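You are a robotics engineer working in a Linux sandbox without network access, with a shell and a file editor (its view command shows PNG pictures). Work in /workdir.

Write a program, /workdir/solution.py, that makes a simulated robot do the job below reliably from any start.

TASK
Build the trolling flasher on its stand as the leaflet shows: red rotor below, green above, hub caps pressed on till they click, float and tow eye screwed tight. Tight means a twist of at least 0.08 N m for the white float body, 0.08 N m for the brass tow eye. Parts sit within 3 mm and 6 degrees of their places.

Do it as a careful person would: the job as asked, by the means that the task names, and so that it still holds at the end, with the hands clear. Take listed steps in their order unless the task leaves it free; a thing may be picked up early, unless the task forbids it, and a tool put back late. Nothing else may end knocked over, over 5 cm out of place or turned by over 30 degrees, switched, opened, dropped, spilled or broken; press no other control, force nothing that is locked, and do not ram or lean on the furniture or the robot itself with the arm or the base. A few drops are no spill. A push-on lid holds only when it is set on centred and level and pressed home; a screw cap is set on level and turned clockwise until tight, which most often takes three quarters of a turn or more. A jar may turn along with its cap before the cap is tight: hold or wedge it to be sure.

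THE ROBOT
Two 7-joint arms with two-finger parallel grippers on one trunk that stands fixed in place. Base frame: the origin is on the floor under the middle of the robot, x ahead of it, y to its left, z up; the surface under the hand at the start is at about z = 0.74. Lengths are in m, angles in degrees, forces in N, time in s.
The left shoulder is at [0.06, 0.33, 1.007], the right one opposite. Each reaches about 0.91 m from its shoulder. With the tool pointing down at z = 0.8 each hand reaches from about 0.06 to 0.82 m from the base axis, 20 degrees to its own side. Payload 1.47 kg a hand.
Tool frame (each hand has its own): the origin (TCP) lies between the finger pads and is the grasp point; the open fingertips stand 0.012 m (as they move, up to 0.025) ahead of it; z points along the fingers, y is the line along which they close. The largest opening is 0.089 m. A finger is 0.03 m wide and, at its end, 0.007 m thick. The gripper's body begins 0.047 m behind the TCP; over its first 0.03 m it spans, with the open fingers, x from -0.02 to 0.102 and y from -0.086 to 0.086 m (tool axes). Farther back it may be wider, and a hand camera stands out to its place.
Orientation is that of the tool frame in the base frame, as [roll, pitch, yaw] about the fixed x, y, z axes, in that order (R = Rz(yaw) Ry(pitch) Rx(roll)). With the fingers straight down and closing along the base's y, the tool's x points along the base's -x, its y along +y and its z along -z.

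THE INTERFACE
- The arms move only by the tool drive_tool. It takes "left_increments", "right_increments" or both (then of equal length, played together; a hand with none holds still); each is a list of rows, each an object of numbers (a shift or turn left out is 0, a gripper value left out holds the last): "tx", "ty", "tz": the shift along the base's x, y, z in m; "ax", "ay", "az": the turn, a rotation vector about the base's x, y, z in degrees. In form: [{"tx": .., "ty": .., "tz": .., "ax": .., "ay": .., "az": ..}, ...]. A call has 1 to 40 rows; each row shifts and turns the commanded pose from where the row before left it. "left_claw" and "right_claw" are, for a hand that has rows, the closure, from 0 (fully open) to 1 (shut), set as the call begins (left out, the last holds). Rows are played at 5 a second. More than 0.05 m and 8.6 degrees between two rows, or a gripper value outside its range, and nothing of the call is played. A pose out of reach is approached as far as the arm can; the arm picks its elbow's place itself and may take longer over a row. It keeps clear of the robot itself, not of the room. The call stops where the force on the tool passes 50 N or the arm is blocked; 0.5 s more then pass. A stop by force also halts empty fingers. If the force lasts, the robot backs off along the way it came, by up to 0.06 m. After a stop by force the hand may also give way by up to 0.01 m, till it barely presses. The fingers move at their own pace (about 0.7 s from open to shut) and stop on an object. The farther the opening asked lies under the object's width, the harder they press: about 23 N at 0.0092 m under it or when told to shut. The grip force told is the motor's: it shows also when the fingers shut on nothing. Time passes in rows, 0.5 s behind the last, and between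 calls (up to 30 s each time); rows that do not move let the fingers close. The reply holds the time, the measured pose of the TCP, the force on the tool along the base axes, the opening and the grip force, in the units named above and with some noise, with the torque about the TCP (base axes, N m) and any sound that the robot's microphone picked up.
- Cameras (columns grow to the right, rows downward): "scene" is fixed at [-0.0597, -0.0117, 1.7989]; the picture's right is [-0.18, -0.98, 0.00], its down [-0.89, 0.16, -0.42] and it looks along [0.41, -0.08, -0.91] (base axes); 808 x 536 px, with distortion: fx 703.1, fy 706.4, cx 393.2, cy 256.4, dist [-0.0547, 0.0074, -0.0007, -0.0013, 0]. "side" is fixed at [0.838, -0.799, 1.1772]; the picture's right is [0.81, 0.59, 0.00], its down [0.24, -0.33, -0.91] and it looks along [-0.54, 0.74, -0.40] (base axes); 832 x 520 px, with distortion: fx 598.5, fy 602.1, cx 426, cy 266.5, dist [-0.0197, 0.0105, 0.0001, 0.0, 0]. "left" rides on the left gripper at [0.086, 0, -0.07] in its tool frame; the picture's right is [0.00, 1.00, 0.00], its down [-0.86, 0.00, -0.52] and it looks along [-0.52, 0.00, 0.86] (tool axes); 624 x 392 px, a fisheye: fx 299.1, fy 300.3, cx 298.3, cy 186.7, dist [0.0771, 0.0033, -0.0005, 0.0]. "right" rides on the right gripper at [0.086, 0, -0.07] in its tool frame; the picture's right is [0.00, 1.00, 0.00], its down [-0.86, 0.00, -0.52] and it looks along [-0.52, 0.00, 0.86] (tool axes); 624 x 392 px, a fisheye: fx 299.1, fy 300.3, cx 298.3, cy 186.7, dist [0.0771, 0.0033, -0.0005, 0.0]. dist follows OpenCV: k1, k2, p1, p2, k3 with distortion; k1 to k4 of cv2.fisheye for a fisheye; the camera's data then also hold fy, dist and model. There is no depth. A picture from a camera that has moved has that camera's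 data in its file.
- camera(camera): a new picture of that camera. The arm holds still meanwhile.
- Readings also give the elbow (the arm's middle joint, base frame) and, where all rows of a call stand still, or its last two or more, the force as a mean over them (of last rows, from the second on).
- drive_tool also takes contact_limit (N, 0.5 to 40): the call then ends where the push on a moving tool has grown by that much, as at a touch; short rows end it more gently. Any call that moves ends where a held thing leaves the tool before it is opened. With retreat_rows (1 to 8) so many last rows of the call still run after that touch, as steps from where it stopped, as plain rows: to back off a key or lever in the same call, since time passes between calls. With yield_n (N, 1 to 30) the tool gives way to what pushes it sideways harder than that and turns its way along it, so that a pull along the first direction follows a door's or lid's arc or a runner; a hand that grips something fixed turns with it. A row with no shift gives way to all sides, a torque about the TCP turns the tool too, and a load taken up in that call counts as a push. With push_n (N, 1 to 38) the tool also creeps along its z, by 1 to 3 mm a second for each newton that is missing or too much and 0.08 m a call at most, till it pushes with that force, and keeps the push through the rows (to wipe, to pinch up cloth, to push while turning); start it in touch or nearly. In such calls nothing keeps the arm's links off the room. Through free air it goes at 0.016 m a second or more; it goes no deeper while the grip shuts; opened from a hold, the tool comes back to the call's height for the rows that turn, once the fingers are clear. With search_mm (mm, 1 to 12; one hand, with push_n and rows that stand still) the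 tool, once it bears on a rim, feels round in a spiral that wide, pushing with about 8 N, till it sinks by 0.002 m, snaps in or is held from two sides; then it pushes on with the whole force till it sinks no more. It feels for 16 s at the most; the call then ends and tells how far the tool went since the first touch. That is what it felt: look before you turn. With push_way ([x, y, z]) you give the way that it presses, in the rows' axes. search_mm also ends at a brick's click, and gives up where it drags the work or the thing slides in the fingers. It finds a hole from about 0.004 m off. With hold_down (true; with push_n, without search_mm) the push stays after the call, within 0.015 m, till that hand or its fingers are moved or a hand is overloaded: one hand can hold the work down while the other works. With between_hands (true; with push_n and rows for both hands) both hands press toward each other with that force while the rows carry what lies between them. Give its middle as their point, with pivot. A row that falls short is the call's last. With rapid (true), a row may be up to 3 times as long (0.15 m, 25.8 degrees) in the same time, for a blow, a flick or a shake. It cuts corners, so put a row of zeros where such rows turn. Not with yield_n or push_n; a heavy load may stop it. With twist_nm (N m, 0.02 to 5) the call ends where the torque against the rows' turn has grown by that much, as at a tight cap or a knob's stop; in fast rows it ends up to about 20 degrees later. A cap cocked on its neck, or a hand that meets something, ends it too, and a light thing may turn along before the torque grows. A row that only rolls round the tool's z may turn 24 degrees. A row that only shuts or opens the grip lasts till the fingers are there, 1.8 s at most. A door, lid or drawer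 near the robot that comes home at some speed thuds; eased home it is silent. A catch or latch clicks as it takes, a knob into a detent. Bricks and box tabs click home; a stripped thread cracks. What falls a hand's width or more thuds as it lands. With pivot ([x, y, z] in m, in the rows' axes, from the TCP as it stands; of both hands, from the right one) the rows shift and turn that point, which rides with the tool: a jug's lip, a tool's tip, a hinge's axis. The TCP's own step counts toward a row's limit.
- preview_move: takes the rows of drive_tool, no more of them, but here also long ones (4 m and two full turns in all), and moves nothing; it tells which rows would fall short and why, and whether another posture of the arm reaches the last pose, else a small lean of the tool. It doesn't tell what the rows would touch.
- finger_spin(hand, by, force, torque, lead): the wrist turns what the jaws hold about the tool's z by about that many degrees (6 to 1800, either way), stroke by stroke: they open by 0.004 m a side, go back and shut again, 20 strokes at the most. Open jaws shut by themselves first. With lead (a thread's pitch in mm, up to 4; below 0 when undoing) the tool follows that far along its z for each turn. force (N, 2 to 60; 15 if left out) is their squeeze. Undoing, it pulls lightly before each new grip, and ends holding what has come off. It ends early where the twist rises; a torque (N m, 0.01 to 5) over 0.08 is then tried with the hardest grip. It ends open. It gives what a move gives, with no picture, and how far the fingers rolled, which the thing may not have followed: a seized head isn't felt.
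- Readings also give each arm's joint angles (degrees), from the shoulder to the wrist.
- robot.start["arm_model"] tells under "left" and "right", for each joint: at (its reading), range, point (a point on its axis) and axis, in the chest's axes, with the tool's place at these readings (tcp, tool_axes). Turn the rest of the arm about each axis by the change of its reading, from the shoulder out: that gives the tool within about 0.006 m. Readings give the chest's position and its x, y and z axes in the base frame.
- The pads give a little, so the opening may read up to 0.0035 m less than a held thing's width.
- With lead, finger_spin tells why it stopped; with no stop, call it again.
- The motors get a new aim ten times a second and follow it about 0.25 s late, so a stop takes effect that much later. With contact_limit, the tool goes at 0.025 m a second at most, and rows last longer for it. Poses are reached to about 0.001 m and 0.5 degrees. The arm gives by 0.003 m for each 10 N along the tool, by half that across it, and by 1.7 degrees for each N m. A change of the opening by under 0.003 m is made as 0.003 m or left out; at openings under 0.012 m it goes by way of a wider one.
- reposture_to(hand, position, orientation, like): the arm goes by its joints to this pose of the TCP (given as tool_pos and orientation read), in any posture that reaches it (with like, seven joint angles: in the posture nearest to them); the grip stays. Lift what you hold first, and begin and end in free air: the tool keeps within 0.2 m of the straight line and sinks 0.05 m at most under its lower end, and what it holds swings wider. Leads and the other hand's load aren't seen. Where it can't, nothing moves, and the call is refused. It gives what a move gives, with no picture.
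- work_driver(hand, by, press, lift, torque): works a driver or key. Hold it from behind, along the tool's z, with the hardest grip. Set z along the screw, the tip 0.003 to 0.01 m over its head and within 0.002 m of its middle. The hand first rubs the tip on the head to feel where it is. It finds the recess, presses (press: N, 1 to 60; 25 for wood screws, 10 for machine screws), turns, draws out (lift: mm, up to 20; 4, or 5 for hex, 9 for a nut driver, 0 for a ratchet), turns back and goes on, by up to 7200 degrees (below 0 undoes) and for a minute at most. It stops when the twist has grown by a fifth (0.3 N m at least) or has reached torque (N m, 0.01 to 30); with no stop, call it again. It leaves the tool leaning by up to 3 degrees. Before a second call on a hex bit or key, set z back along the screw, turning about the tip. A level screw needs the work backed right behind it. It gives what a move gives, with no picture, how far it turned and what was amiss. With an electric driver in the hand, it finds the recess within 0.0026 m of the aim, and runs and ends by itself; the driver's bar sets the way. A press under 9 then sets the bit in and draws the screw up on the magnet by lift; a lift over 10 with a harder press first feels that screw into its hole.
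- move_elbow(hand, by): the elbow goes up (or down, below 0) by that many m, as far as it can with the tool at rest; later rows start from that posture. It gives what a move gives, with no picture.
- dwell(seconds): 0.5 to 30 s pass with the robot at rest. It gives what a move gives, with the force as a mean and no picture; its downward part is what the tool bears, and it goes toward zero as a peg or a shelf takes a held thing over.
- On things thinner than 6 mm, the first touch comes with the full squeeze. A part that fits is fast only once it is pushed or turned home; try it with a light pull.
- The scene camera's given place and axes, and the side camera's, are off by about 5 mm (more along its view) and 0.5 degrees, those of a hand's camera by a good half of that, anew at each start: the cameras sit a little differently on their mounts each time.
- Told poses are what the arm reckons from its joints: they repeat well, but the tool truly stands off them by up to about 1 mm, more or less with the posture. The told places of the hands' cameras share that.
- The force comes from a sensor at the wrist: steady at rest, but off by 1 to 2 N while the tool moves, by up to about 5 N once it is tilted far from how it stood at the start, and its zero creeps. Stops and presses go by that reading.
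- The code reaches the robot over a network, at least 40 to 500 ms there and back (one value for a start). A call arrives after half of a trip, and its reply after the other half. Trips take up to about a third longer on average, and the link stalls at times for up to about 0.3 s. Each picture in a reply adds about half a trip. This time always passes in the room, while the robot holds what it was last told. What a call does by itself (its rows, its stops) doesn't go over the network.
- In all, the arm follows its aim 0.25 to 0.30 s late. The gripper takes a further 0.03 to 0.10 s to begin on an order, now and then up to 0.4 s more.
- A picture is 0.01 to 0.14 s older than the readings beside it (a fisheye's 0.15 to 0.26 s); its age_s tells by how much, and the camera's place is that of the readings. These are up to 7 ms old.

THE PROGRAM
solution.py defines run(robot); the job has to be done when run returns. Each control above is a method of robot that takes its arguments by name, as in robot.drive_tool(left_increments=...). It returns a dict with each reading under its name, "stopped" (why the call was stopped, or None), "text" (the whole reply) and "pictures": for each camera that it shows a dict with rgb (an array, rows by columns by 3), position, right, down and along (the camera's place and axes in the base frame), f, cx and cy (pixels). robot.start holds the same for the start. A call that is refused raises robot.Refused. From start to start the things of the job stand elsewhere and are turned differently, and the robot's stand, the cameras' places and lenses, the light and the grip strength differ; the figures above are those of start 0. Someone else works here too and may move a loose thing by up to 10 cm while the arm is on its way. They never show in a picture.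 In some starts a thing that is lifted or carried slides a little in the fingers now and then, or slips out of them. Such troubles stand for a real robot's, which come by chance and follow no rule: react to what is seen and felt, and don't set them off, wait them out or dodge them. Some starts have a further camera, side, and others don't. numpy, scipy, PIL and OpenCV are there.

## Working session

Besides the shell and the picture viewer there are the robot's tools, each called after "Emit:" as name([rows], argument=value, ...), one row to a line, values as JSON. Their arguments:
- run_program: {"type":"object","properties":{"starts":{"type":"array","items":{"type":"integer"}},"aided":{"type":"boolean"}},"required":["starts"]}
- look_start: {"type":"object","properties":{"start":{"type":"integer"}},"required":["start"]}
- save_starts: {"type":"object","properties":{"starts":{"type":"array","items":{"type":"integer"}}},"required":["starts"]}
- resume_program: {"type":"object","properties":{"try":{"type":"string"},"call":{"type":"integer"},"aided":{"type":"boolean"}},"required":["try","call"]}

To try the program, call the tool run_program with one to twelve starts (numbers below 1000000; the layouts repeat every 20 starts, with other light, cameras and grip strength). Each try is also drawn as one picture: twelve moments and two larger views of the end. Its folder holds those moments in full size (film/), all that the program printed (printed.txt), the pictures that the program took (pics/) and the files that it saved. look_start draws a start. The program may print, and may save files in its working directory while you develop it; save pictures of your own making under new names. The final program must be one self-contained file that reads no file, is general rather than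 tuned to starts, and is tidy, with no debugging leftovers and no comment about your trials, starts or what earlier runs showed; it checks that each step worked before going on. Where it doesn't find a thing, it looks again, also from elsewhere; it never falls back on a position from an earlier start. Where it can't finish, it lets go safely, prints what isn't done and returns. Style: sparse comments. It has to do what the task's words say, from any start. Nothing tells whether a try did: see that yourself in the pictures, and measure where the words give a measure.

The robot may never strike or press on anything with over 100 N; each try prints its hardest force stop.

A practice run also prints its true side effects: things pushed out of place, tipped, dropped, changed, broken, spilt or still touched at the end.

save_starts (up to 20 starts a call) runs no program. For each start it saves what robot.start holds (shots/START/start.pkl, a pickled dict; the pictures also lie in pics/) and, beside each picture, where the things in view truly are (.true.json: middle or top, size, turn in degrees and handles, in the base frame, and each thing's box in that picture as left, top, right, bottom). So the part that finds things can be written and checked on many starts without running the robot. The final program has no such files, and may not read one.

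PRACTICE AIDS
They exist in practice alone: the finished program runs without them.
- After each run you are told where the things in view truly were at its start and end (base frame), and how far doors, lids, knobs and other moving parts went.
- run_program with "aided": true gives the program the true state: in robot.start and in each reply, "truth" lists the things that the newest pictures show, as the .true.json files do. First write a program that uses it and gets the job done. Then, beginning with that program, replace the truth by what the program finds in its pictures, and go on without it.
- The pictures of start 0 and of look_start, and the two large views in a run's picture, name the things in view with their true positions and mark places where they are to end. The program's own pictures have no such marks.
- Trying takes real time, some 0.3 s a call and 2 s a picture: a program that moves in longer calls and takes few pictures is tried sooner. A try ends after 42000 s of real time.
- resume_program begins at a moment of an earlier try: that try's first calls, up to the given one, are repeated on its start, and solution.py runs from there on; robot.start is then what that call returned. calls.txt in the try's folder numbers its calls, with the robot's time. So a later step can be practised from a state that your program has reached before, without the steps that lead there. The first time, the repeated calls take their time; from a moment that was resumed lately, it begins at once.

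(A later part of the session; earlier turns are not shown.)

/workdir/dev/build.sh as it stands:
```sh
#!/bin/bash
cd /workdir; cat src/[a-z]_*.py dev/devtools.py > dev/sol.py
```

View /workdir/tmp/m.jpg

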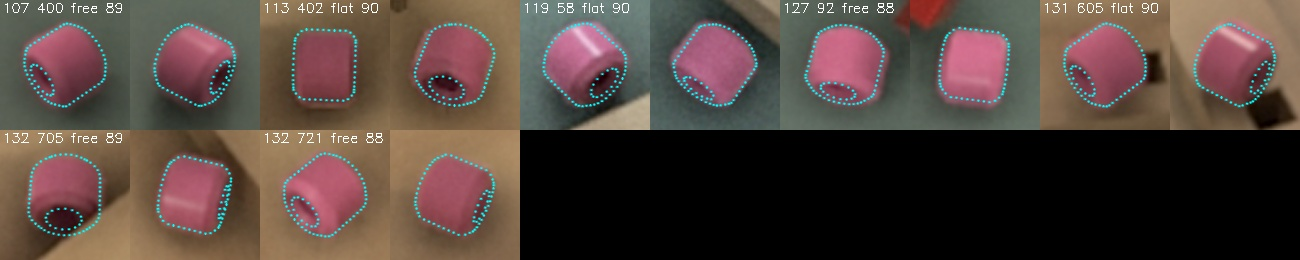

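```bash
cd /workdir; ls; ls src tmp/src_c13; diff -r src tmp/src_c13 | head -150; cat tmp/bg2.sh
```

```text
dev
old
pics
runs
shots
solution.py
src
start0
tmp
src:
a_geom.py
b_shape.py
c_parts.py
d_view.py
e_fit.py
f_find.py
g_room.py
h_arm.py
i_hand.py
j_plan.py
k_tower.py
l_job.py

tmp/src_c13:
a_geom.py
b_shape.py
c_parts.py
d_view.py
e_fit.py
f_find.py
g_room.py
h_arm.py
i_hand.py
j_plan.py
k_tower.py
l_job.py
diff -r src/f_find.py tmp/src_c13/f_find.py
147,159d146
< def mouths(kind, T, views):
<     """How much darker the mouth of a part's bore is than the ring round it, summed over the views."""
<     contrast = 0
<     for view in views:
<         rise = unit(view.eye - T[:3, 3]) @ T[:3, 2]
<         z = kind.shape.vertices[:, 2].max() / MM * (rise > 0)
<         points = apply(T, lathe((1, z), (5.3, z), sides=12) * MM)
<         if abs(rise) > 0.2 and view.shows(points).all():
<             light = np.log(sample(view.signal, view.project(points))[:, 0] + 8)
<             contrast += light[12:].mean() - light[:12].mean()
<     return contrast
< 
< 
171,172d157
<     if kind.sort == 'bead':
<         merit += 80 * mouths(kind, T, views) / len(views)
201c186,194
<         return 2000 * colours + 3 * edges + 60 * mouths(kind, S, views)
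---
>         mouths = 0
>         for view in views:
>             rise = unit(view.eye - S[:3, 3]) @ S[:3, 2]
>             z = kind.shape.vertices[:, 2].max() / MM * (rise > 0)
>             points = apply(S, lathe((1, z), (5.3, z), sides=12) * MM)
>             if abs(rise) > 0.2 and view.shows(points).all():
>                 light = np.log(sample(view.signal, view.project(points))[:, 0] + 8)
>                 mouths += light[12:].mean() - light[:12].mean()
>         return 2000 * colours + 3 * edges + 60 * mouths
diff -r src/h_arm.py tmp/src_c13/h_arm.py
71d70
<         cost += (np.maximum(0, -np.sign(self.shoulder[1]) * (q[:, 0] + q[:, 2]) - 55) / 20) ** 2
diff -r src/i_hand.py tmp/src_c13/i_hand.py
200c200
<         for _ in range(round(turns * 360 / span) + 80):
---
>         for _ in range(round(turns * 360 / span) + 70):
208c208
<                 stopped = self.to(min(self.reached + 1.5, span / 2), 4, 0.003, rest=3)
---
>                 stopped = self.to(min(self.reached + 2, span / 2), 4, 0.003, rest=3)
213c213
<             wary = 5 if stopped or twist > 0.045 else wary - 1
---
>             wary = 4 if stopped or twist > 0.045 else wary - 1
215c215
<             if twist > 2.2 * TIGHT or stiff > 28:
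---
>             if twist > 2.2 * TIGHT or stiff > 22:
#!/bin/bash
cd /workdir; export OMP_NUM_THREADS=1
for w in $(seq $1 2 19); do REFUSE=0.15 SEED=1 nice -n 10 timeout 900 python dev/mock.py $w; done > tmp/all_$1.txt 2>&1
```

```bash
cd /workdir; export OMP_NUM_THREADS=1; dev/build.sh; cp -r src tmp/src_c14; (nohup tmp/bg2.sh 0 >/dev/null 2>&1 &) ; (nohup tmp/bg2.sh 1 >/dev/null 2>&1 &) ; python dev/strip.py; wc tmp/final.py; sed -n 1,330p tmp/final.py
```

```text
undefined []
2620 lines; longest 130 over 130: 0
  2619  16368 129648 tmp/final.py
"""Builds the trolling flasher on its stand.

Parts are located by fitting their shapes to hand-camera pictures. A part that
cannot be picked up the way it has to be set on is passed from hand to hand.
Every part is measured again in the fingers, and checked once it is in place.
"""
import collections
import contextlib
import copy
import functools
import itertools
import math

import cv2
import numpy as np
from scipy.spatial import ConvexHull
from scipy.spatial.distance import cdist
from scipy.spatial.transform import Rotation

MM = 0.001
X, Y, Z = np.eye(3)
HANDS = ('left', 'right')
OTHER = {'left': 'right', 'right': 'left'}


# ---------------------------------------------------------------- geometry

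def norm(v):
    return float(np.linalg.norm(v))


def unit(v):
    v = np.asarray(v, float)
    return v / (np.linalg.norm(v, axis=-1, keepdims=True) + 1e-12)


def turn(vector):
    """Rotation matrix of a rotation vector in degrees."""
    return cv2.Rodrigues(np.radians(np.asarray(vector, float)))[0]


def turn_of(R):
    return Rotation.from_matrix(R[:3, :3]).as_rotvec(degrees=True)


def angle(a, b):
    return math.degrees(math.atan2(norm(np.cross(a, b)), float(np.dot(a, b))))


def heading(v):
    return math.degrees(math.atan2(v[1], v[0]))


def wrap(a, period=360.0):
    return (a + period / 2) % period - period / 2


def swing(a, b):
    """Smallest rotation that takes direction a to b."""
    axis = np.cross(a, b)
    if norm(axis) < 1e-9:
        axis = np.cross(a, X if abs(a[0]) < 0.9 else Y)
    return turn(unit(axis) * angle(a, b))


def pose(R=None, p=(0, 0, 0)):
    T = np.eye(4)
    if R is not None:
        T[:3, :3] = R
    T[:3, 3] = p
    return T


def inv(T):
    return pose(T[:3, :3].T, -T[:3, :3].T @ T[:3, 3])


def apply(T, points):
    return np.asarray(points) @ T[:3, :3].T + T[:3, 3]


def shifted(T, by):
    return pose(T[:3, :3], T[:3, 3] + by)


def turned(T, R, about):
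    return pose(R @ T[:3, :3], about + R @ (T[:3, 3] - about))


def frame(y, z, p=(0, 0, 0)):
    y = unit(y)
    z = unit(z - y * np.dot(y, z))
    return pose(np.column_stack([np.cross(y, z), y, z]), p)


def pointing_down(yaw, p):
    """Tool pose with the fingers down and the camera looking towards yaw."""
    return pose(turn(Z * yaw) @ np.diag([-1.0, 1.0, -1.0]), p)


def gap(A, B):
    return norm(A[:3, 3] - B[:3, 3]), norm(turn_of(A[:3, :3] @ B[:3, :3].T))


def between(A, B, s):
    R = turn(turn_of(B[:3, :3] @ A[:3, :3].T) * s) @ A[:3, :3]
    return pose(R, A[:3, 3] * (1 - s) + B[:3, 3] * s)


# ------------------------------------------------------------------ shapes

def box(x, y, z):
    return np.array(list(itertools.product(x, y, z)), float)


def lathe(*profile, sides=32):
    a = np.linspace(0, 2 * np.pi, sides, endpoint=False)
    return np.vstack([np.c_[r * np.cos(a), r * np.sin(a), np.full(sides, z)] for r, z in profile])


def oblong(x, y, z):
    return np.array([[x[0], y[0], z], [x[1], y[0], z], [x[1], y[1], z], [x[0], y[1], z]], float)


class Shape:
    """Convex solids (vertices in mm, colour), with the rims of holes drawn on them."""

    def __init__(self, solids, rims=(), spacing=1.5):
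        self.solids, self.planes, self.rims, edges, skin = [], [], rims, [], []
        rng = np.random.default_rng(0)
        for vertices, colour in solids:
            V = vertices * MM
            hull = ConvexHull(V)
            eq = hull.equations
            self.solids.append((V[hull.vertices], colour))
            self.planes.append(eq[np.unique(np.round(eq, 5) + 0.0, axis=0, return_index=True)[1]])
            for i, corners in enumerate(hull.simplices):
                for k, j in enumerate(hull.neighbors[i]):
                    bend = eq[i, :3] @ eq[j, :3]
                    if j > i and bend < 0.9999:
                        a, b = V[np.delete(corners, k)]
                        edges.append((a, b, eq[i, :3], eq[j, :3], bend < 0.6, colour))
            tri = V[hull.simplices]
            area = np.linalg.norm(np.cross(tri[:, 1] - tri[:, 0], tri[:, 2] - tri[:, 0]), axis=1) / 2
            count = int(area.sum() / (2 * spacing * MM) ** 2) + 20
            face = np.searchsorted(np.cumsum(area), (np.arange(count) + 0.5) * area.sum() / count)
            points = np.einsum('ij,ijk->ik', rng.dirichlet([1, 1, 1], count), tri[face])
            skin.append(np.c_[points, eq[face, :3], np.full((count, 2), (colour, area.sum() / count))])
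        for loop, normal in rims:
            for a, b in zip(loop * MM, np.roll(loop, 1, 0) * MM):
                edges.append((a, b, normal, normal, True, HOLE))
        rows = []
        for a, b, n1, n2, sharp, colour in edges:
            count = max(1, round(norm(b - a) / (spacing * MM)))
            weight = min(1.0, norm(b - a) / (spacing * MM))
            for s in (np.arange(count) + 0.5) / count:
                rows.append(np.r_[a + s * (b - a), unit(b - a), n1, n2, sharp, colour, weight])
        self.starts = np.cumsum([0] + [len(p) for p in self.planes[:-1]])
        self.planes = np.vstack(self.planes)
        rows, skin = np.array(rows), np.vstack(skin)
        rows = rows[self.distance(rows[:, :3]) > -0.1 * MM]
        skin = skin[self.distance(skin[:, :3] + skin[:, 3:6] * 0.1 * MM) > 0]
        self.edge, self.along, self.n1, self.n2 = rows[:, :3], rows[:, 3:6], rows[:, 6:9], rows[:, 9:12]
        self.sharp, self.edge_colour, self.weight = rows[:, 12] > 0, rows[:, 13].astype(int), rows[:, 14]
        self.skin, self.spacing = skin, spacing
        self.colours = np.array([colour for _, colour in solids])
        self.vertices = np.vstack([v for v, _ in self.solids])
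        self.middle = (self.vertices.min(0) + self.vertices.max(0)) / 2
        self.half = self.vertices.max(0) - self.middle
        self.radius = np.linalg.norm(self.vertices - self.middle, axis=1).max()
        cloud = np.vstack([self.vertices, self.edge[self.sharp], skin[:, :3]])
        self.cloud = cloud[np.sort(np.unique(np.round(cloud / (2 * spacing * MM)), axis=0, return_index=True)[1])]

    def distance(self, points):
        d = points @ self.planes[:, :3].T + self.planes[:, 3]
        return np.maximum.reduceat(d, self.starts, axis=1).min(1)

    def nearest(self, points, reach):
        """Least distance of the points from the shape, up to `reach`."""
        points = points[(np.abs(points - self.middle) < self.half + max(reach, 0)).all(1)]
        return min(reach, self.distance(points).min()) if len(points) else reach

    def depths(self, eye, rays):
        """How far each ray from the eye runs before it meets each solid."""
        slope = rays @ self.planes[:, :3].T
        t = -(self.planes[:, :3] @ eye + self.planes[:, 3] + 0.02 * MM) / np.where(slope == 0, 1e-12, slope)
        enter = np.maximum.reduceat(np.where(slope < 0, t, 0), self.starts, axis=1)
        leave = np.minimum.reduceat(np.where(slope < 0, 9, t), self.starts, axis=1)
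        return np.where(enter < leave, enter, np.inf)

    def hides(self, eye, points, beyond=-0.25 * MM):
        """Whether the ray from the eye meets the shape before (or up to `beyond` behind) each point."""
        return self.depths(eye, unit(points - eye)).min(1) < np.linalg.norm(points - eye, axis=1) + beyond


def joined(bodies):
    """One shape out of several (shape, pose) pairs."""
    return Shape([(apply(T, v) / MM, colour) for shape, T in bodies for v, colour in shape.solids],
                 [(apply(T, loop * MM) / MM, T[:3, :3] @ side) for shape, T in bodies for loop, side in shape.rims])


RED, GREEN, PINK, GOLD, ORANGE, PALE, GREY, WOOD, MAT, HOLE = range(10)
HOLE_RADIUS = 17 * MM


def bore(radius, height):
    return [(lathe((radius, height), sides=16), Z), (lathe((radius, 0), sides=16), -Z)]


def vane_shape(colour):
    x = np.array([11, 16, 23, 31, 40, 49, 58, 67, 75, 82.0])
    w = np.array([6.8, 9.65, 12.5, 14.4, 15.3, 14.9, 13.15, 10.1, 5.6, 0.3])
    leaf = np.vstack([np.c_[x, side * w, np.full(len(x), z)] for side in (-1, 1) for z in (-0.5, 0.5)])
    leaf = leaf @ turn(X * (30 if colour == RED else -30)).T + [0, 0, 5.5]
    peg = np.vstack([box((-4, 4), (-4, 4), (-9, 0)), oblong((-3, 3), (-3, 3), -10)])
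    return Shape([(box((-7.5, 11), (-6, 6), (0, 11)), colour), (peg, colour), (leaf, PALE)])


def hub_shape(colour):
    holes = [(oblong((12.9, 21.1), (-4.1, 4.1), z) @ turn(Z * 90 * k).T, side)
             for k in range(4) for z, side in ((11.7, Z), (0, -Z))]
    return Shape([(lathe((28.2, 0), (28.2, 11.7), sides=64), colour), (lathe((7.3, 11.7), (7.3, 24)), colour)],
                 holes + bore(3.2, 24), spacing=2)


def cap_shape(colour):
    return Shape([(lathe((23.5, 0), (23.5, 1.5), sides=64), colour), (lathe((8.7, 1.5), (8.7, 10.3)), colour)],
                 bore(2.6, 10.3), spacing=2)


def eye_shape():
    outline = ((6.4, 7.6), (13, 14.9), (11.7, 26.1), (7.2, 29.7))
    plate = np.array([(side * w, y, z) for w, z in outline for side in (-1, 1) for y in (-2, 2)])
    holes = [(lathe((3.6, 2), sides=16) @ turn(X * side * -90).T + [0, 0, 21.5], side * Y) for side in (-1, 1)]
    return Shape([(lathe((7, 0), (7, 8)), GOLD), (plate, GOLD)], holes + [(lathe((2.4, 0), sides=12), -Z)])


def pins(*places):
    return [(box((x - 2, x + 2), (y - 2, y + 2), (12, 17)), WOOD) for x, y in places]


def finger_tip(opening):
    """How far (mm) the fingertips stand ahead of the tool's origin."""
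    return math.sqrt(55 ** 2 - (opening / 2 - 8.98) ** 2) - 30.04


@functools.lru_cache(64)
def finger_shape(opening):
    tip, solids = finger_tip(opening), []
    for side in (-1, 1):
        a, b, c, d = side * (opening / 2 + np.array([0, 2.4, 7.2, 14]))
        for half, y, end in ((14.7, (a, b), tip - 1.2), (15, (b, c), tip)):
            solids.append((np.vstack([box((-half, half), y, (tip - 40, end - 1.5)), box((-13.3, 13.3), y, (end,))]), GREY))
        solids.append((box((-7, 7), (c, d), (tip - 40, tip - 11)), GREY))
    return Shape(solids)


@functools.lru_cache(64)
def link_shape(opening):
    """The links behind the fingers, and the gripper's housing."""
    tip, half = finger_tip(opening), opening / 2
    swung = math.atan2(half - 8.98, tip + 30.04) - math.atan2(35.5, 42)
    elbow = np.array([35, -91]) + np.array([[52, 20], [40, -2]]) @ turn(Z * -math.degrees(swung))[:2, :2].T
    link = [(half + 3, tip - 40), (half + 16, tip - 38), (half + 34, tip - 58), (14, -76), (35, -98), *elbow]
    solids = [np.array([(x, side * y, z) for y, z in link for x in (-15, 15)]) for side in (-1, 1)]
    return Shape([(vertices, GREY) for vertices in solids + [box((-22, 32), (-53, 53), (-110, -47))]], spacing=6)


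def gripper(T, opening):
    opening = max(0, round(opening * 2) / 2)
    return [(finger_shape(opening), T), (link_shape(opening), T), (WRIST, T)]


WRIST = Shape([(vertices, GREY) for vertices in (
    lathe((45, -290), (45, -100), sides=12), box((-57, -22), (-18, 18), (-122, -85)), box((69, 104), (-16, 16), (-93, -57)),
    np.vstack([box((30, 45), (-7, 7), (-132, -118)), box((78, 92), (-7, 7), (-90, -76))]))], spacing=8)
BEAD = Shape([(lathe((5.6, 0), (7.05, 1.5), (7.05, 10.5), (5.6, 12)), PINK)], bore(3.6, 12), spacing=1.2)
KEEL = Shape([(box((-18, 18), (-6, 6), (0, 32)), GOLD), (lathe((2.35, 32), (2.35, 85.8), (1.4, 87), sides=16), PALE)])
FLOAT = Shape([(lathe((8, 0), (8, 7.4)), GOLD), (lathe((8.3, 7.4), (15, 15), (15, 21)), PALE),
               (lathe((15, 21), (15, 29)), ORANGE), (lathe((15, 29), (15, 35), (7.3, 44)), PALE),
               (lathe((2.35, 44), (2.35, 109.8), (1.4, 111), sides=16), PALE)])
EYE = eye_shape()
STAND = Shape([(box((-60, 60), (-60, 60), (0, 12)), GREY), (box((-28.1, 28.1), (-15.4, 15.4), (12, 31.7)), PALE)],
              [(oblong((-18.2, 18.2), (-6.2, 6.2), 31.7), Z)], spacing=3)
BOARD = [(box((-115, 115), (-130, 130), (0, 12)), WOOD), (box((18, 42), (-120, 120), (12, 24)), WOOD)]
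TRAY = Shape(BOARD + pins((-80, 95), (-80, 45), (-25, 82)), spacing=5)
KEEL_TRAY = Shape(BOARD + pins((-80, -45), (-80, -95)) + [(box((-45, -15), (-108, -52), (12, 24)), WOOD)], spacing=5)
RACK_SEATS = [pose(None, np.array([30, y, 24]) * MM) for y in (-93, -31, 31, 93)]
KEEL_SEAT = pose(turn(Z * 90), np.array([-30, -80, 13]) * MM)
SLOT = Shape([(box((-20, 20), (-8, 8), (0, 22)), HOLE)], spacing=10)
SLOT_PLACES = {KEEL_TRAY: KEEL_SEAT, STAND: pose(None, Z * 16 * MM)}


# ------------------------------------------------------------------ vision

LUMA_CHROMA = np.array([[0.3, 0.5, 0.2], [1.0, -1.0, 0.0], [0.35, 0.35, -0.7]], np.float32)


# Colours as lines in the plane of log(red / green) and log(blue / green), with the mat's colour as the reference.
MAT_TINT = np.array([-0.14, -0.16, 4.58], np.float32)
TINTS = {MAT: [(-0.16, -0.16), (-0.1, -0.16)],
         GREY: [(0.02, -0.02), (0.12, -0.15)],
         WOOD: [(0.18, -0.3), (0.28, -0.43)],
         GREEN: [(-0.27, -0.3), (-1.2, -0.75), (-0.6, -1.2), (-0.2, -0.45)],
         RED: [(0.6, -0.12), (1.6, -0.25), (1.4, -0.7), (0.75, -0.25)],
         PINK: [(0.38, 0.02), (0.8, 0.22), (1.5, 0.55)],
         GOLD: [(0.15, -0.7), (0.2, -1.7), (0.48, -1.5), (0.33, -0.7)],
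         ORANGE: [(0.5, -0.5), (0.8, -0.9)]}


def tint_table():
    grid = np.stack(np.meshgrid(*[(np.arange(256) - 128) / 64] * 2, indexing='ij'), -1)
    far = np.full((256, 256, HOLE + 1), 99.0)
    for colour, line in TINTS.items():
        for a, b in itertools.pairwise(np.array(line)):
            s = np.clip((grid - a) @ (b - a) / norm(b - a) ** 2, 0, 1)
            far[..., colour] = np.minimum(far[..., colour], np.linalg.norm(grid - a - s[..., None] * (b - a), axis=2))
    share = np.exp((far.min(2, keepdims=True) - far) / 0.025)
    return (share / share.sum(2, keepdims=True)).astype(np.float32)


TINT_TABLE = tint_table()


def tints(rgb):
    log = np.log(cv2.GaussianBlur(rgb.astype(np.float32), (0, 0), 0.6) + 8)
    return np.dstack([log[..., 0] - log[..., 1], log[..., 2] - log[..., 1], log[..., 1]])


def colour_cast(images):
```

```bash
cd /workdir; grep -n "^# ---" tmp/final.py; sed -n '/^# -* job/,$p' tmp/final.py | head -420
```

```text
26:# ---------------------------------------------------------------- geometry
110:# ------------------------------------------------------------------ shapes
294:# ------------------------------------------------------------------ vision
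564:# ----------------------------------------------------------- finding parts
836:# ---------------------------------------------------------------- the room
972:# -------------------------------------------------------------------- arms
1314:# --------------------------------------------------------- keeping clear
1478:# ------------------------------------------------------------------ grasps
1829:# --------------------------------------------------------------- the tower
1931:# ----------------------------------------------------------------- the job
```

```bash
cd /workdir; sed -n 1829,2250p tmp/final.py
```

```text
# --------------------------------------------------------------- the tower

# The leaflet's order, with the height (mm) of each part's seat above the table.
STEPS = [('keel', 16), ('bead', 48), ('red hub', 60), *[('red vane', 72)] * 4, ('red cap', 84.5), ('float', 96.7),
         ('bead', 140.7), ('green hub', 152.7), *[('green vane', 164.7)] * 4, ('green cap', 177.2), ('bead', 187.6),
         ('eye', 201.2)]
SCREWED = ('float', 'eye')
KEEL_ROD = Shape([(vertices / MM, colour) for vertices, colour in KEEL.solids[1:]])


def bodies_of(things):
    return [(thing.shape, thing.T) for thing in things]


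class Tower:
    """What has been built on the stand so far."""

    def __init__(self, room):
        self.room, self.parts = room, []

    @property
    def wanted(self):
        return KINDS[STEPS[len(self.parts)][0]]

    @property
    def complete(self):
        return len(self.parts) == len(STEPS)

    def needs(self, kind):
        return sum(name == kind.name for name, _ in STEPS[len(self.parts):])

    def last(self, *sorts):
        return next((part for part in reversed(self.parts) if part.kind.sort in sorts), None)

    def seats(self):
        """The poses in which the next part is at home."""
        if self.wanted.sort != 'vane':
            seat = shifted(self.room.stand, Z * STEPS[len(self.parts)][1] * MM)
            step = self.wanted.spin if self.wanted.sort in ('keel', 'hub') else 15
            return np.array([seat @ pose(turn(Z * a)) for a in range(0, 360, step)])
        holes = [T @ pose(None, [HOLE_RADIUS, 0, 0.012]) for T in twins(self.last('hub').kind, self.last('hub').T)]
        return np.array([T for T in holes if all(gap(T, part.T)[0] > 0.005 for part in self.parts)])

    def top(self):
        """The height at which the next part begins to go in."""
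        if self.wanted.sort in ('keel', 'vane'):
            return self.seats()[0, 2, 3] + (0.016 if self.wanted.sort == 'keel' else 0.01)
        shaft = self.last('keel', 'float')
        return apply(shaft.T, shaft.shape.vertices)[:, 2].max()

    def entry(self):
        return self.top() - self.seats()[0, 2, 3]

    def touches(self, point):
        return any(part.shape.distance(apply(inv(part.T), point[None]))[0] < 3 * MM for part in self.parts)

    def spins(self):
        """The angles by which the top rotor may have spun unseen: the likelier ones, then the others."""
        if not any(part.kind.sort == 'hub' for part in self.head()):
            return []
        blades = [part.T[:3, 0] for part in self.head() if part.kind.sort == 'vane']
        period = 360 if norm(sum(blades)) > 0.5 else 180 if len(blades) == 2 else 90
        return [(-36, -24, -12, 12, 24, 36), range(48, period - 47, 12)][:1 + (period > 90)]

    def head(self):
        """The topmost parts that turn as one."""
        base = self.last('float') or self.last('hub') or self.last('keel')
        return self.parts[self.parts.index(base):] if base else []

    def landmark(self, F):
        """The shape, in the frame F, by which the next seat is found, and the bodies that only stand in the way."""
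        head = self.head()
        if not head:
            return joined([(STAND, inv(F) @ self.room.stand)]), self.room.trays
        bodies = bodies_of(head) + [(KEEL_ROD, self.parts[0].T)] * (head[0].kind.sort == 'hub')
        rest = [part for part in self.parts[1:] if part not in head]
        return joined([(shape, inv(F) @ T) for shape, T in bodies]), bodies_of(rest) + [(STAND, self.room.stand)]

    def move(self, D):
        for part in self.parts:
            part.T = D @ part.T
        self.room.stand = D @ self.room.stand

    def follow(self, D):
        """Takes over how a sighting found the top of the tower shifted, and its rotor spun."""
        centre = np.r_[self.room.stand[:2, 3], self.parts[-1].T[2, 3] if self.parts else TABLE]
        for part in self.head() if self.spins() else ():
            part.T = turned(part.T, turn(Z * heading(D[:3, 0])), centre)
        self.move(pose(None, (apply(D, centre) - centre) * [1, 1, 0]))


def sits(kind, T, seat):
    """Whether a part in this pose is at home on the seat, or on the thread that leads there."""
    if kind.sort == 'bead' and T[2, 2] < 0:
        T = twins(kind, T)[-1]
    x, y, z = apply(inv(seat), T[:3, 3])
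    if kind.sort in SCREWED:
        return max(abs(z), math.hypot(x, y)) < 5 * MM
    askew = gap(T, seat)[1] if kind.sort in ('keel', 'vane') else angle(T[:3, 2], seat[:3, 2])
    return abs(z) < 2.5 * MM and math.hypot(x, y) < 3.5 * MM and (askew < 6 or kind.sort == 'bead')


# ----------------------------------------------------------------- the job

PARKS = [(0.42, 0.38, 0.97), (0.36, 0.45, 1.0), (0.3, 0.42, 1.08), (0.3, 0.6, 1.0), (0.15, 0.62, 1.08)]
IN_HAND = (3, 0.6, 3, 1.5, 8, 1.5)
# Where a part is tried, one after the other, until it goes in.
PECKS = [0.9 * MM * math.sqrt(k) * turn(Z * 137.5 * k) @ X for k in range(19)]


def perch(x, y, z):
    return pointing_down(180, [x, y, z]) @ pose(turn(Y * 15))


def landmarks(shape, T):
    return apply(T, shape.cloud[::len(shape.cloud) // 30 + 1])


def borne_out(verdict, colours=0.7, edges=0.35):
    return verdict[1] > colours and verdict[2] > edges


def fit_held(hand, views, play):
    """The held part's pose, with the views' offsets. Where it does not fit at once, it has slid along the pads."""
    kind, T, axes = hand.held, hand.T @ hand.grip, hand.T[:3, :3]
    pads = apply(hand.T, Z * 0.018)

    def fit(start):
        S, offsets = refine(kind.shape, start, views, (8, 4, 3, 2, 2), IN_HAND, axes, play, apply(inv(start), pads))
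        return judge(kind.shape, S, views, offsets), unspun(kind, S, T), offsets

    best = fit(T)
    if not borne_out(best[0], 0.88, 0.6):
        slid = np.array([shifted(turned(T, turn(axes[:, 1] * a), pads), axes @ [x, 0, z] * MM)
                         for x, z, a in box(range(-8, 9, 4), range(-4, 13, 4), (-12, 0, 12))])
        merits = rough_merit(kind, slid[:, :3, :3], slid[:, :3, :3] @ kind.core + slid[:, :3, 3], views)
        other = max((fit(S) for S in slid[np.argsort(-merits)[:4]]), key=lambda found: found[0][0])
        if other[0][0] > best[0][0] + 0.15 * abs(best[0][0]) and other[0][2] > best[0][2] + 0.03:
            best = other
    if not borne_out(best[0], 0.45, 0.3):
        raise Setback(f'the {kind.name} is not to be made out in the fingers')
    _, T, offsets = best
    if kind.sort == 'vane':
        flipped = judge(kind.shape, T @ kind.flip, views)[0] > judge(kind.shape, T, views)[0] + 15
    else:
        flipped = upside_down(kind, T, views)
    return T @ kind.flip if flipped else T, offsets


def ranged(kind, T, views):
    """A round part's pose, slid along the first view's line of sight to where the other view shows it."""
    sight = unit(views[0].eye - apply(T, kind.core)) * MM
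    far = max(np.arange(-5, 8, 0.5), key=lambda far: judge(kind.shape, shifted(T, far * sight), views[1:])[0] - 0.3 * far ** 2)
    return shifted(T, far * sight)


def present_grasp(hand):
    return Grasps([(inv(hand.grip), hand.width, 0, True, 0)])


def over(hand, seat, height):
    """The tool's pose that holds the part at this height over the seat."""
    return shifted(seat, seat[:3, 2] * height) @ inv(hand.grip)


def height_over(hand, seat):
    return apply(inv(seat) @ hand.T, hand.grip[:3, 3])[2]


def swivel_opening(hand):
    """How far the fingers open to be clear of their part, also while they turn round it."""
    return hand.width + {'eye': 34, 'float': 10}.get(hand.held.sort, 2 * LEEWAY)


def moved_much(kind, A, B):
    return norm(apply(A, kind.core) - apply(B, kind.core)) > 3 * MM or gap(A, B)[1] > 6


class Job:
    def __init__(self, robot):
        self.rig = Rig(robot)
        self.troubles = Setback, robot.Refused, ArithmeticError, LookupError, ValueError
        self.hands = list(self.rig.hands.values())
        self.room, self.tower, self.loose = None, Tower(None), []
        self.surveys, self.surveyed, self.undone = 0, False, []
        self.offered, self.unseen, self.slack = None, False, False
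        self.start_afresh()

    def start_afresh(self):
        self.setbacks, self.since, self.misses, self.fastened = 0, 0, [], False
        for hand in self.hands:
            hand.tried = []

    @property
    def holder(self):
        return next((hand for hand in self.hands if hand.held), None)

    def bodies(self, but=None):
        """The parts, with the next one on its seat as long as it may be there unseen."""
        unseen = [(self.tower.wanted.shape, self.room.stand @ self.offered)] if self.unseen and not self.holder else []
        return bodies_of(thing for thing in self.loose + self.tower.parts if thing is not but) + unseen

    def space(self, hand=None, but=None):
        return Space(self.room, self.bodies(but), [hand.other.stance()] if hand else [])

    # Moving about

    def follow(self, hand, goal, roundabout=False):
        """Takes the hand along a route, which is planned anew where the arm has left it. Tells whether it got there."""
        for share in SHARES:
            legs = self.space(hand).route(hand, goal, roundabout)
            if legs is None:
                break
            for T, before, after in legs:
                if after is None:
                    hand.glide(T)
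                elif np.abs(hand.q - before).max() > 25 or not hand.reposture(T, after, share):
                    break
            else:
                return True
        return False

    def park(self, hand, stances=()):
        """Takes the hand out of the way of these stances of the other arm."""
        for attempt in range(3):
            for T in self.space(hand).way_out(hand) if attempt == 2 else ():
                hand.feel(T, 0.005, 5)
            for x, y, z in PARKS:
                goal = perch(x, y * hand.side, z)
                q = hand.chain.posture(goal)
                if q is not None and Space(self.room, self.bodies(), stances).clearance(hand.stance(goal, q), 0.03) > 0.025:
                    if gap(hand.T, goal)[0] < 0.01 or self.follow(hand, goal, attempt > 0):
                        return

    def get_to(self, hand, goal):
        """Takes the hand to the goal if there is a way. The other makes way if it has to and holds nothing."""
        q = hand.chain.posture(goal)
        if q is None:
            return False
        there = hand.stance(goal, q)
        roomy = hand.other.held or Space(self.room, [], [hand.other.stance()]).from_others(there, 0.02) > 0.015
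        if roomy and self.follow(hand, goal):
            return True
        if not hand.other.held:
            self.park(hand.other, [there])
            if self.follow(hand, goal):
                return True
        self.park(hand, [hand.other.stance()])
        return self.follow(hand, goal) or self.follow(hand, goal, True)

    def travel(self, hand, goal):
        if not self.get_to(hand, goal):
            raise Blocked(f'the {hand.name} hand has no free way')

    def open_up(self, hand):
        if hand.opening < OPEN - 2:
            for rise in (0, 0.02, 0.04, 0.07):
                T = shifted(hand.T, Z * rise)
                if self.space(hand).clearance(hand.stance(T, opening=OPEN), 0.005) > 0.004:
                    break
            if rise:
                self.travel(hand, T)
            hand.jaws(OPEN)

    # Looking

    def look_at(self, hand, points, bodies, others=None, **wishes):
        """Takes the hand to where its camera shows the points."""
        self.open_up(hand)
        space = Space(self.room, self.bodies(), [] if others is None else others)
        banned = []
        while len(banned) < 6:
            goal = plan_look(hand, points, space, bodies + self.room.fixtures, banned, **wishes)
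            if goal is None:
                break
            if self.follow(hand, goal) if hand.other.held else self.get_to(hand, goal):
                return
            banned.append(goal)
        raise Blocked('there is no place to look from')

    def view(self, hand, but=None):
        view = hand.look()
        view.blockers = self.room.fixtures + self.bodies(but)
        for shape, T in self.bodies(but) + [(STAND, self.room.stand)]:
            view.claim(shape, T)
        return view

    def scene(self):
        picture = self.rig.robot.camera(camera='scene')['pictures']['scene']
        return View(picture, colour_cast([picture['rgb']]))

    def find_trays(self):
        views = []
        for x, y in ((0.42, 0.38), (0.48, 0.27), (0.35, 0.22)):
            for hand in self.hands:
                goal = perch(x, y * hand.side, 0.97)
                for share in SHARES:
                    if hand.reposture(goal, hand.chain.posture(goal), share):
                        break
                views += hand.tune([hand.look()])
            ground = Ground(views + [self.scene()])
            if len(ground.trays()) == 2:
                self.room = self.tower.room = Room(ground)
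                self.room.trays = [(TRAY, T) for T in ground.trays()]
                return
        raise Setback('the trays are not to be seen')

    def survey(self):
        """Looks over the whole table for the trays, the stand and the parts that are still loose."""
        if self.room is None:
            self.find_trays()
        views, spread = [], 1 + 0.25 * (self.surveys % 3)
        for hand, (_, tray) in zip(self.hands, self.room.trays):
            self.open_up(hand)
            own = []
            for x, y in ((-0.06, -0.15), (0.03, -0.15), (0.03, 0), (-0.06, 0), (-0.06, 0.15), (0.03, 0.15)):
                for z in (0.94, 0.98, 1.02):
                    goal = perch(*(tray[:2, 3] + spread * np.array([x, y * hand.side])), z)
                    q = hand.chain.posture(goal)
                    if q is not None and self.space().clearance(hand.stance(goal, q), 0.02) > 0.015 and self.get_to(hand, goal):
                        own.append(hand.look())
                        break
            views += hand.tune(own) if self.room.stand is None else own
        self.surveys += 1
        self.map_table(views)
        for view in views:
            view.blockers = self.room.fixtures + bodies_of(self.tower.parts)
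            for shape, T in [(STAND, self.room.stand)] + bodies_of(self.tower.parts):
                view.claim(shape, T)
        things = find_things([kind for kind in KINDS.values() if self.tower.needs(kind)], views, self.room)
        self.loose = [thing for thing in things if not self.tower.touches(thing.core)]
        self.surveyed = True

    def map_table(self, views):
        ground = Ground(views + [self.scene()])
        trays, stand = ground.trays(), ground.stand()
        if self.room.stand is None:
            if len(trays) < 2 or stand is None:
                raise Lost('the trays or the stand are not to be seen')
            self.room = self.tower.room = Room(ground)
            self.room.stand = fit_flat(STAND, stand, views, (0, 90))[1]
        elif stand is not None and gap(stand, self.room.stand)[0] > 0.01:
            yaw = wrap(heading(stand[:3, 0]) - heading(self.room.stand[:3, 0]), 180)
            stand = pose(turn(Z * yaw) @ self.room.stand[:3, :3], stand[:3, 3])
            fits = fit_flat(STAND, stand, views, (0, -90 * np.sign(yaw))), fit_flat(STAND, self.room.stand, views, (0,))
            self.tower.move(max(fits, key=lambda fit: fit[0])[1] @ inv(self.room.stand))
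        if len(trays) == 2:
            self.room.fit_trays(trays, views)

    def two_views(self, points, but, rise):
        hand, views = self.hands[int(points[:, 1].mean() < self.room.stand[1, 3])], []
        for _ in range(2):
            side = views[0].eye - points.mean(0) if views else None
            hiders = bodies_of(thing for thing in self.loose + self.tower.parts if thing is not but)
            self.look_at(hand, points, hiders, side=side, apart_by=45, rise=rise)
            views.append(self.view(hand, but))
        return views

    def missed(self, thing):
        return sum(norm(thing.core - place) < 0.015 for place in self.misses)

    def examine(self, thing, kind):
        """Measures a loose part from close by, and returns the views."""
        views = self.two_views(landmarks(thing.shape, thing.T), thing, 55)
        doubtful = kind.sort == 'eye' or self.missed(thing) or thing.merit == np.inf
        found = identify({kind, thing.kind}, thing.core, views, self.room, thing, doubtful)
        if upside_down(found.kind, found.T, views):
            found = settle(found.kind, found.T @ found.kind.flip, 'free', views, self.room)
        if found.merit < 60:
            self.misses.append(thing.core)
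            raise Lost(f'the {thing.kind.name} is not where it was')
        vars(thing).update(vars(found))
        return views

    def likely(self, kind):
        """The loose parts of a kind, or else those that it may have been mistaken for."""
        ranked = sorted(self.loose, key=lambda thing: -thing.merit / (1 + self.missed(thing)))
        own = [thing for thing in ranked if thing.kind is kind][:self.tower.needs(kind)]
        alike = [thing for thing in ranked if thing.kind.colour == kind.colour and thing not in own
                 and sum(other.kind is thing.kind for other in ranked) > self.tower.needs(thing.kind)]
        return own or alike

    # Taking a part

    def grasp(self, hand, kind, grasps, g, goal, bodies, anyhow=False):
        """Goes in from the standoff and shuts the fingers on the part."""
        width, start = grasps.width[g], backed(goal, (goal[:3, 3] - hand.T[:3, 3]) @ goal[:3, 2])
        space = Space(self.room, bodies)
        gape = max((GAPE, GAPE + 1, GAPE + 2), key=lambda gape: 0.2 * gape + min(
            space.of_bodies(gripper(backed(goal, back), width + 2 * gape)[:1], 0.005) / MM for back in (0, 0.01)))
        hand.drive(line(hand.order, start, 0.02, 8), width + 2 * gape, rest=1)
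        hand.feel(goal, 0.005, 5)
        if gap(hand.T, goal)[0] < 2.5 * MM:
            hand.jaws(0)
            if hand.opening > 0.5 and (abs(hand.opening - width) < 2.5 or anyhow):
                hand.held, hand.grip, hand.width, hand.sets = kind, inv(grasps.T[g]), hand.opening, grasps.sets[g]
                return
            hand.jaws(max(width, hand.opening) + 2 * gape)
        hand.glide(start)
        raise Lost(f'the fingers missed the {kind.name}')

    def stand_off(self, hand, goal, width):
        """Takes the hand to the start of its way in, with the fingers as wide as there is room for."""
        goal = backed(goal, STANDOFF)
        q = hand.chain.posture(goal)
        if q is None:
            raise Setback(f'the {hand.name} arm does not reach')
        space = Space(self.room, self.bodies(), [hand.other.stance()] if hand.other.held else [])
        opening = next((o for o in (OPEN, 65, 45) if o > width + 2 * GAPE
                        and space.clearance(hand.stance(goal, q, o), 0.008) > 0.007), width + 2 * GAPE)
        if opening < hand.opening - 2:
            hand.jaws(opening)
        self.travel(hand, goal)

    def holds(self, thing, grasps):
        places = twins(thing.kind, thing.T) if grasps is grasps_of(thing.kind) else np.array([thing.T])
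        return {hand: Holds(hand, grasps, places, self.space(but=thing), False) for hand in self.hands}

    def last_look(self, hand, thing, views):
        """A part's pose as the hand that is about to take it sees it."""
        kind, view = thing.kind, self.view(hand, thing)
        if thing.lie == 'built':
```

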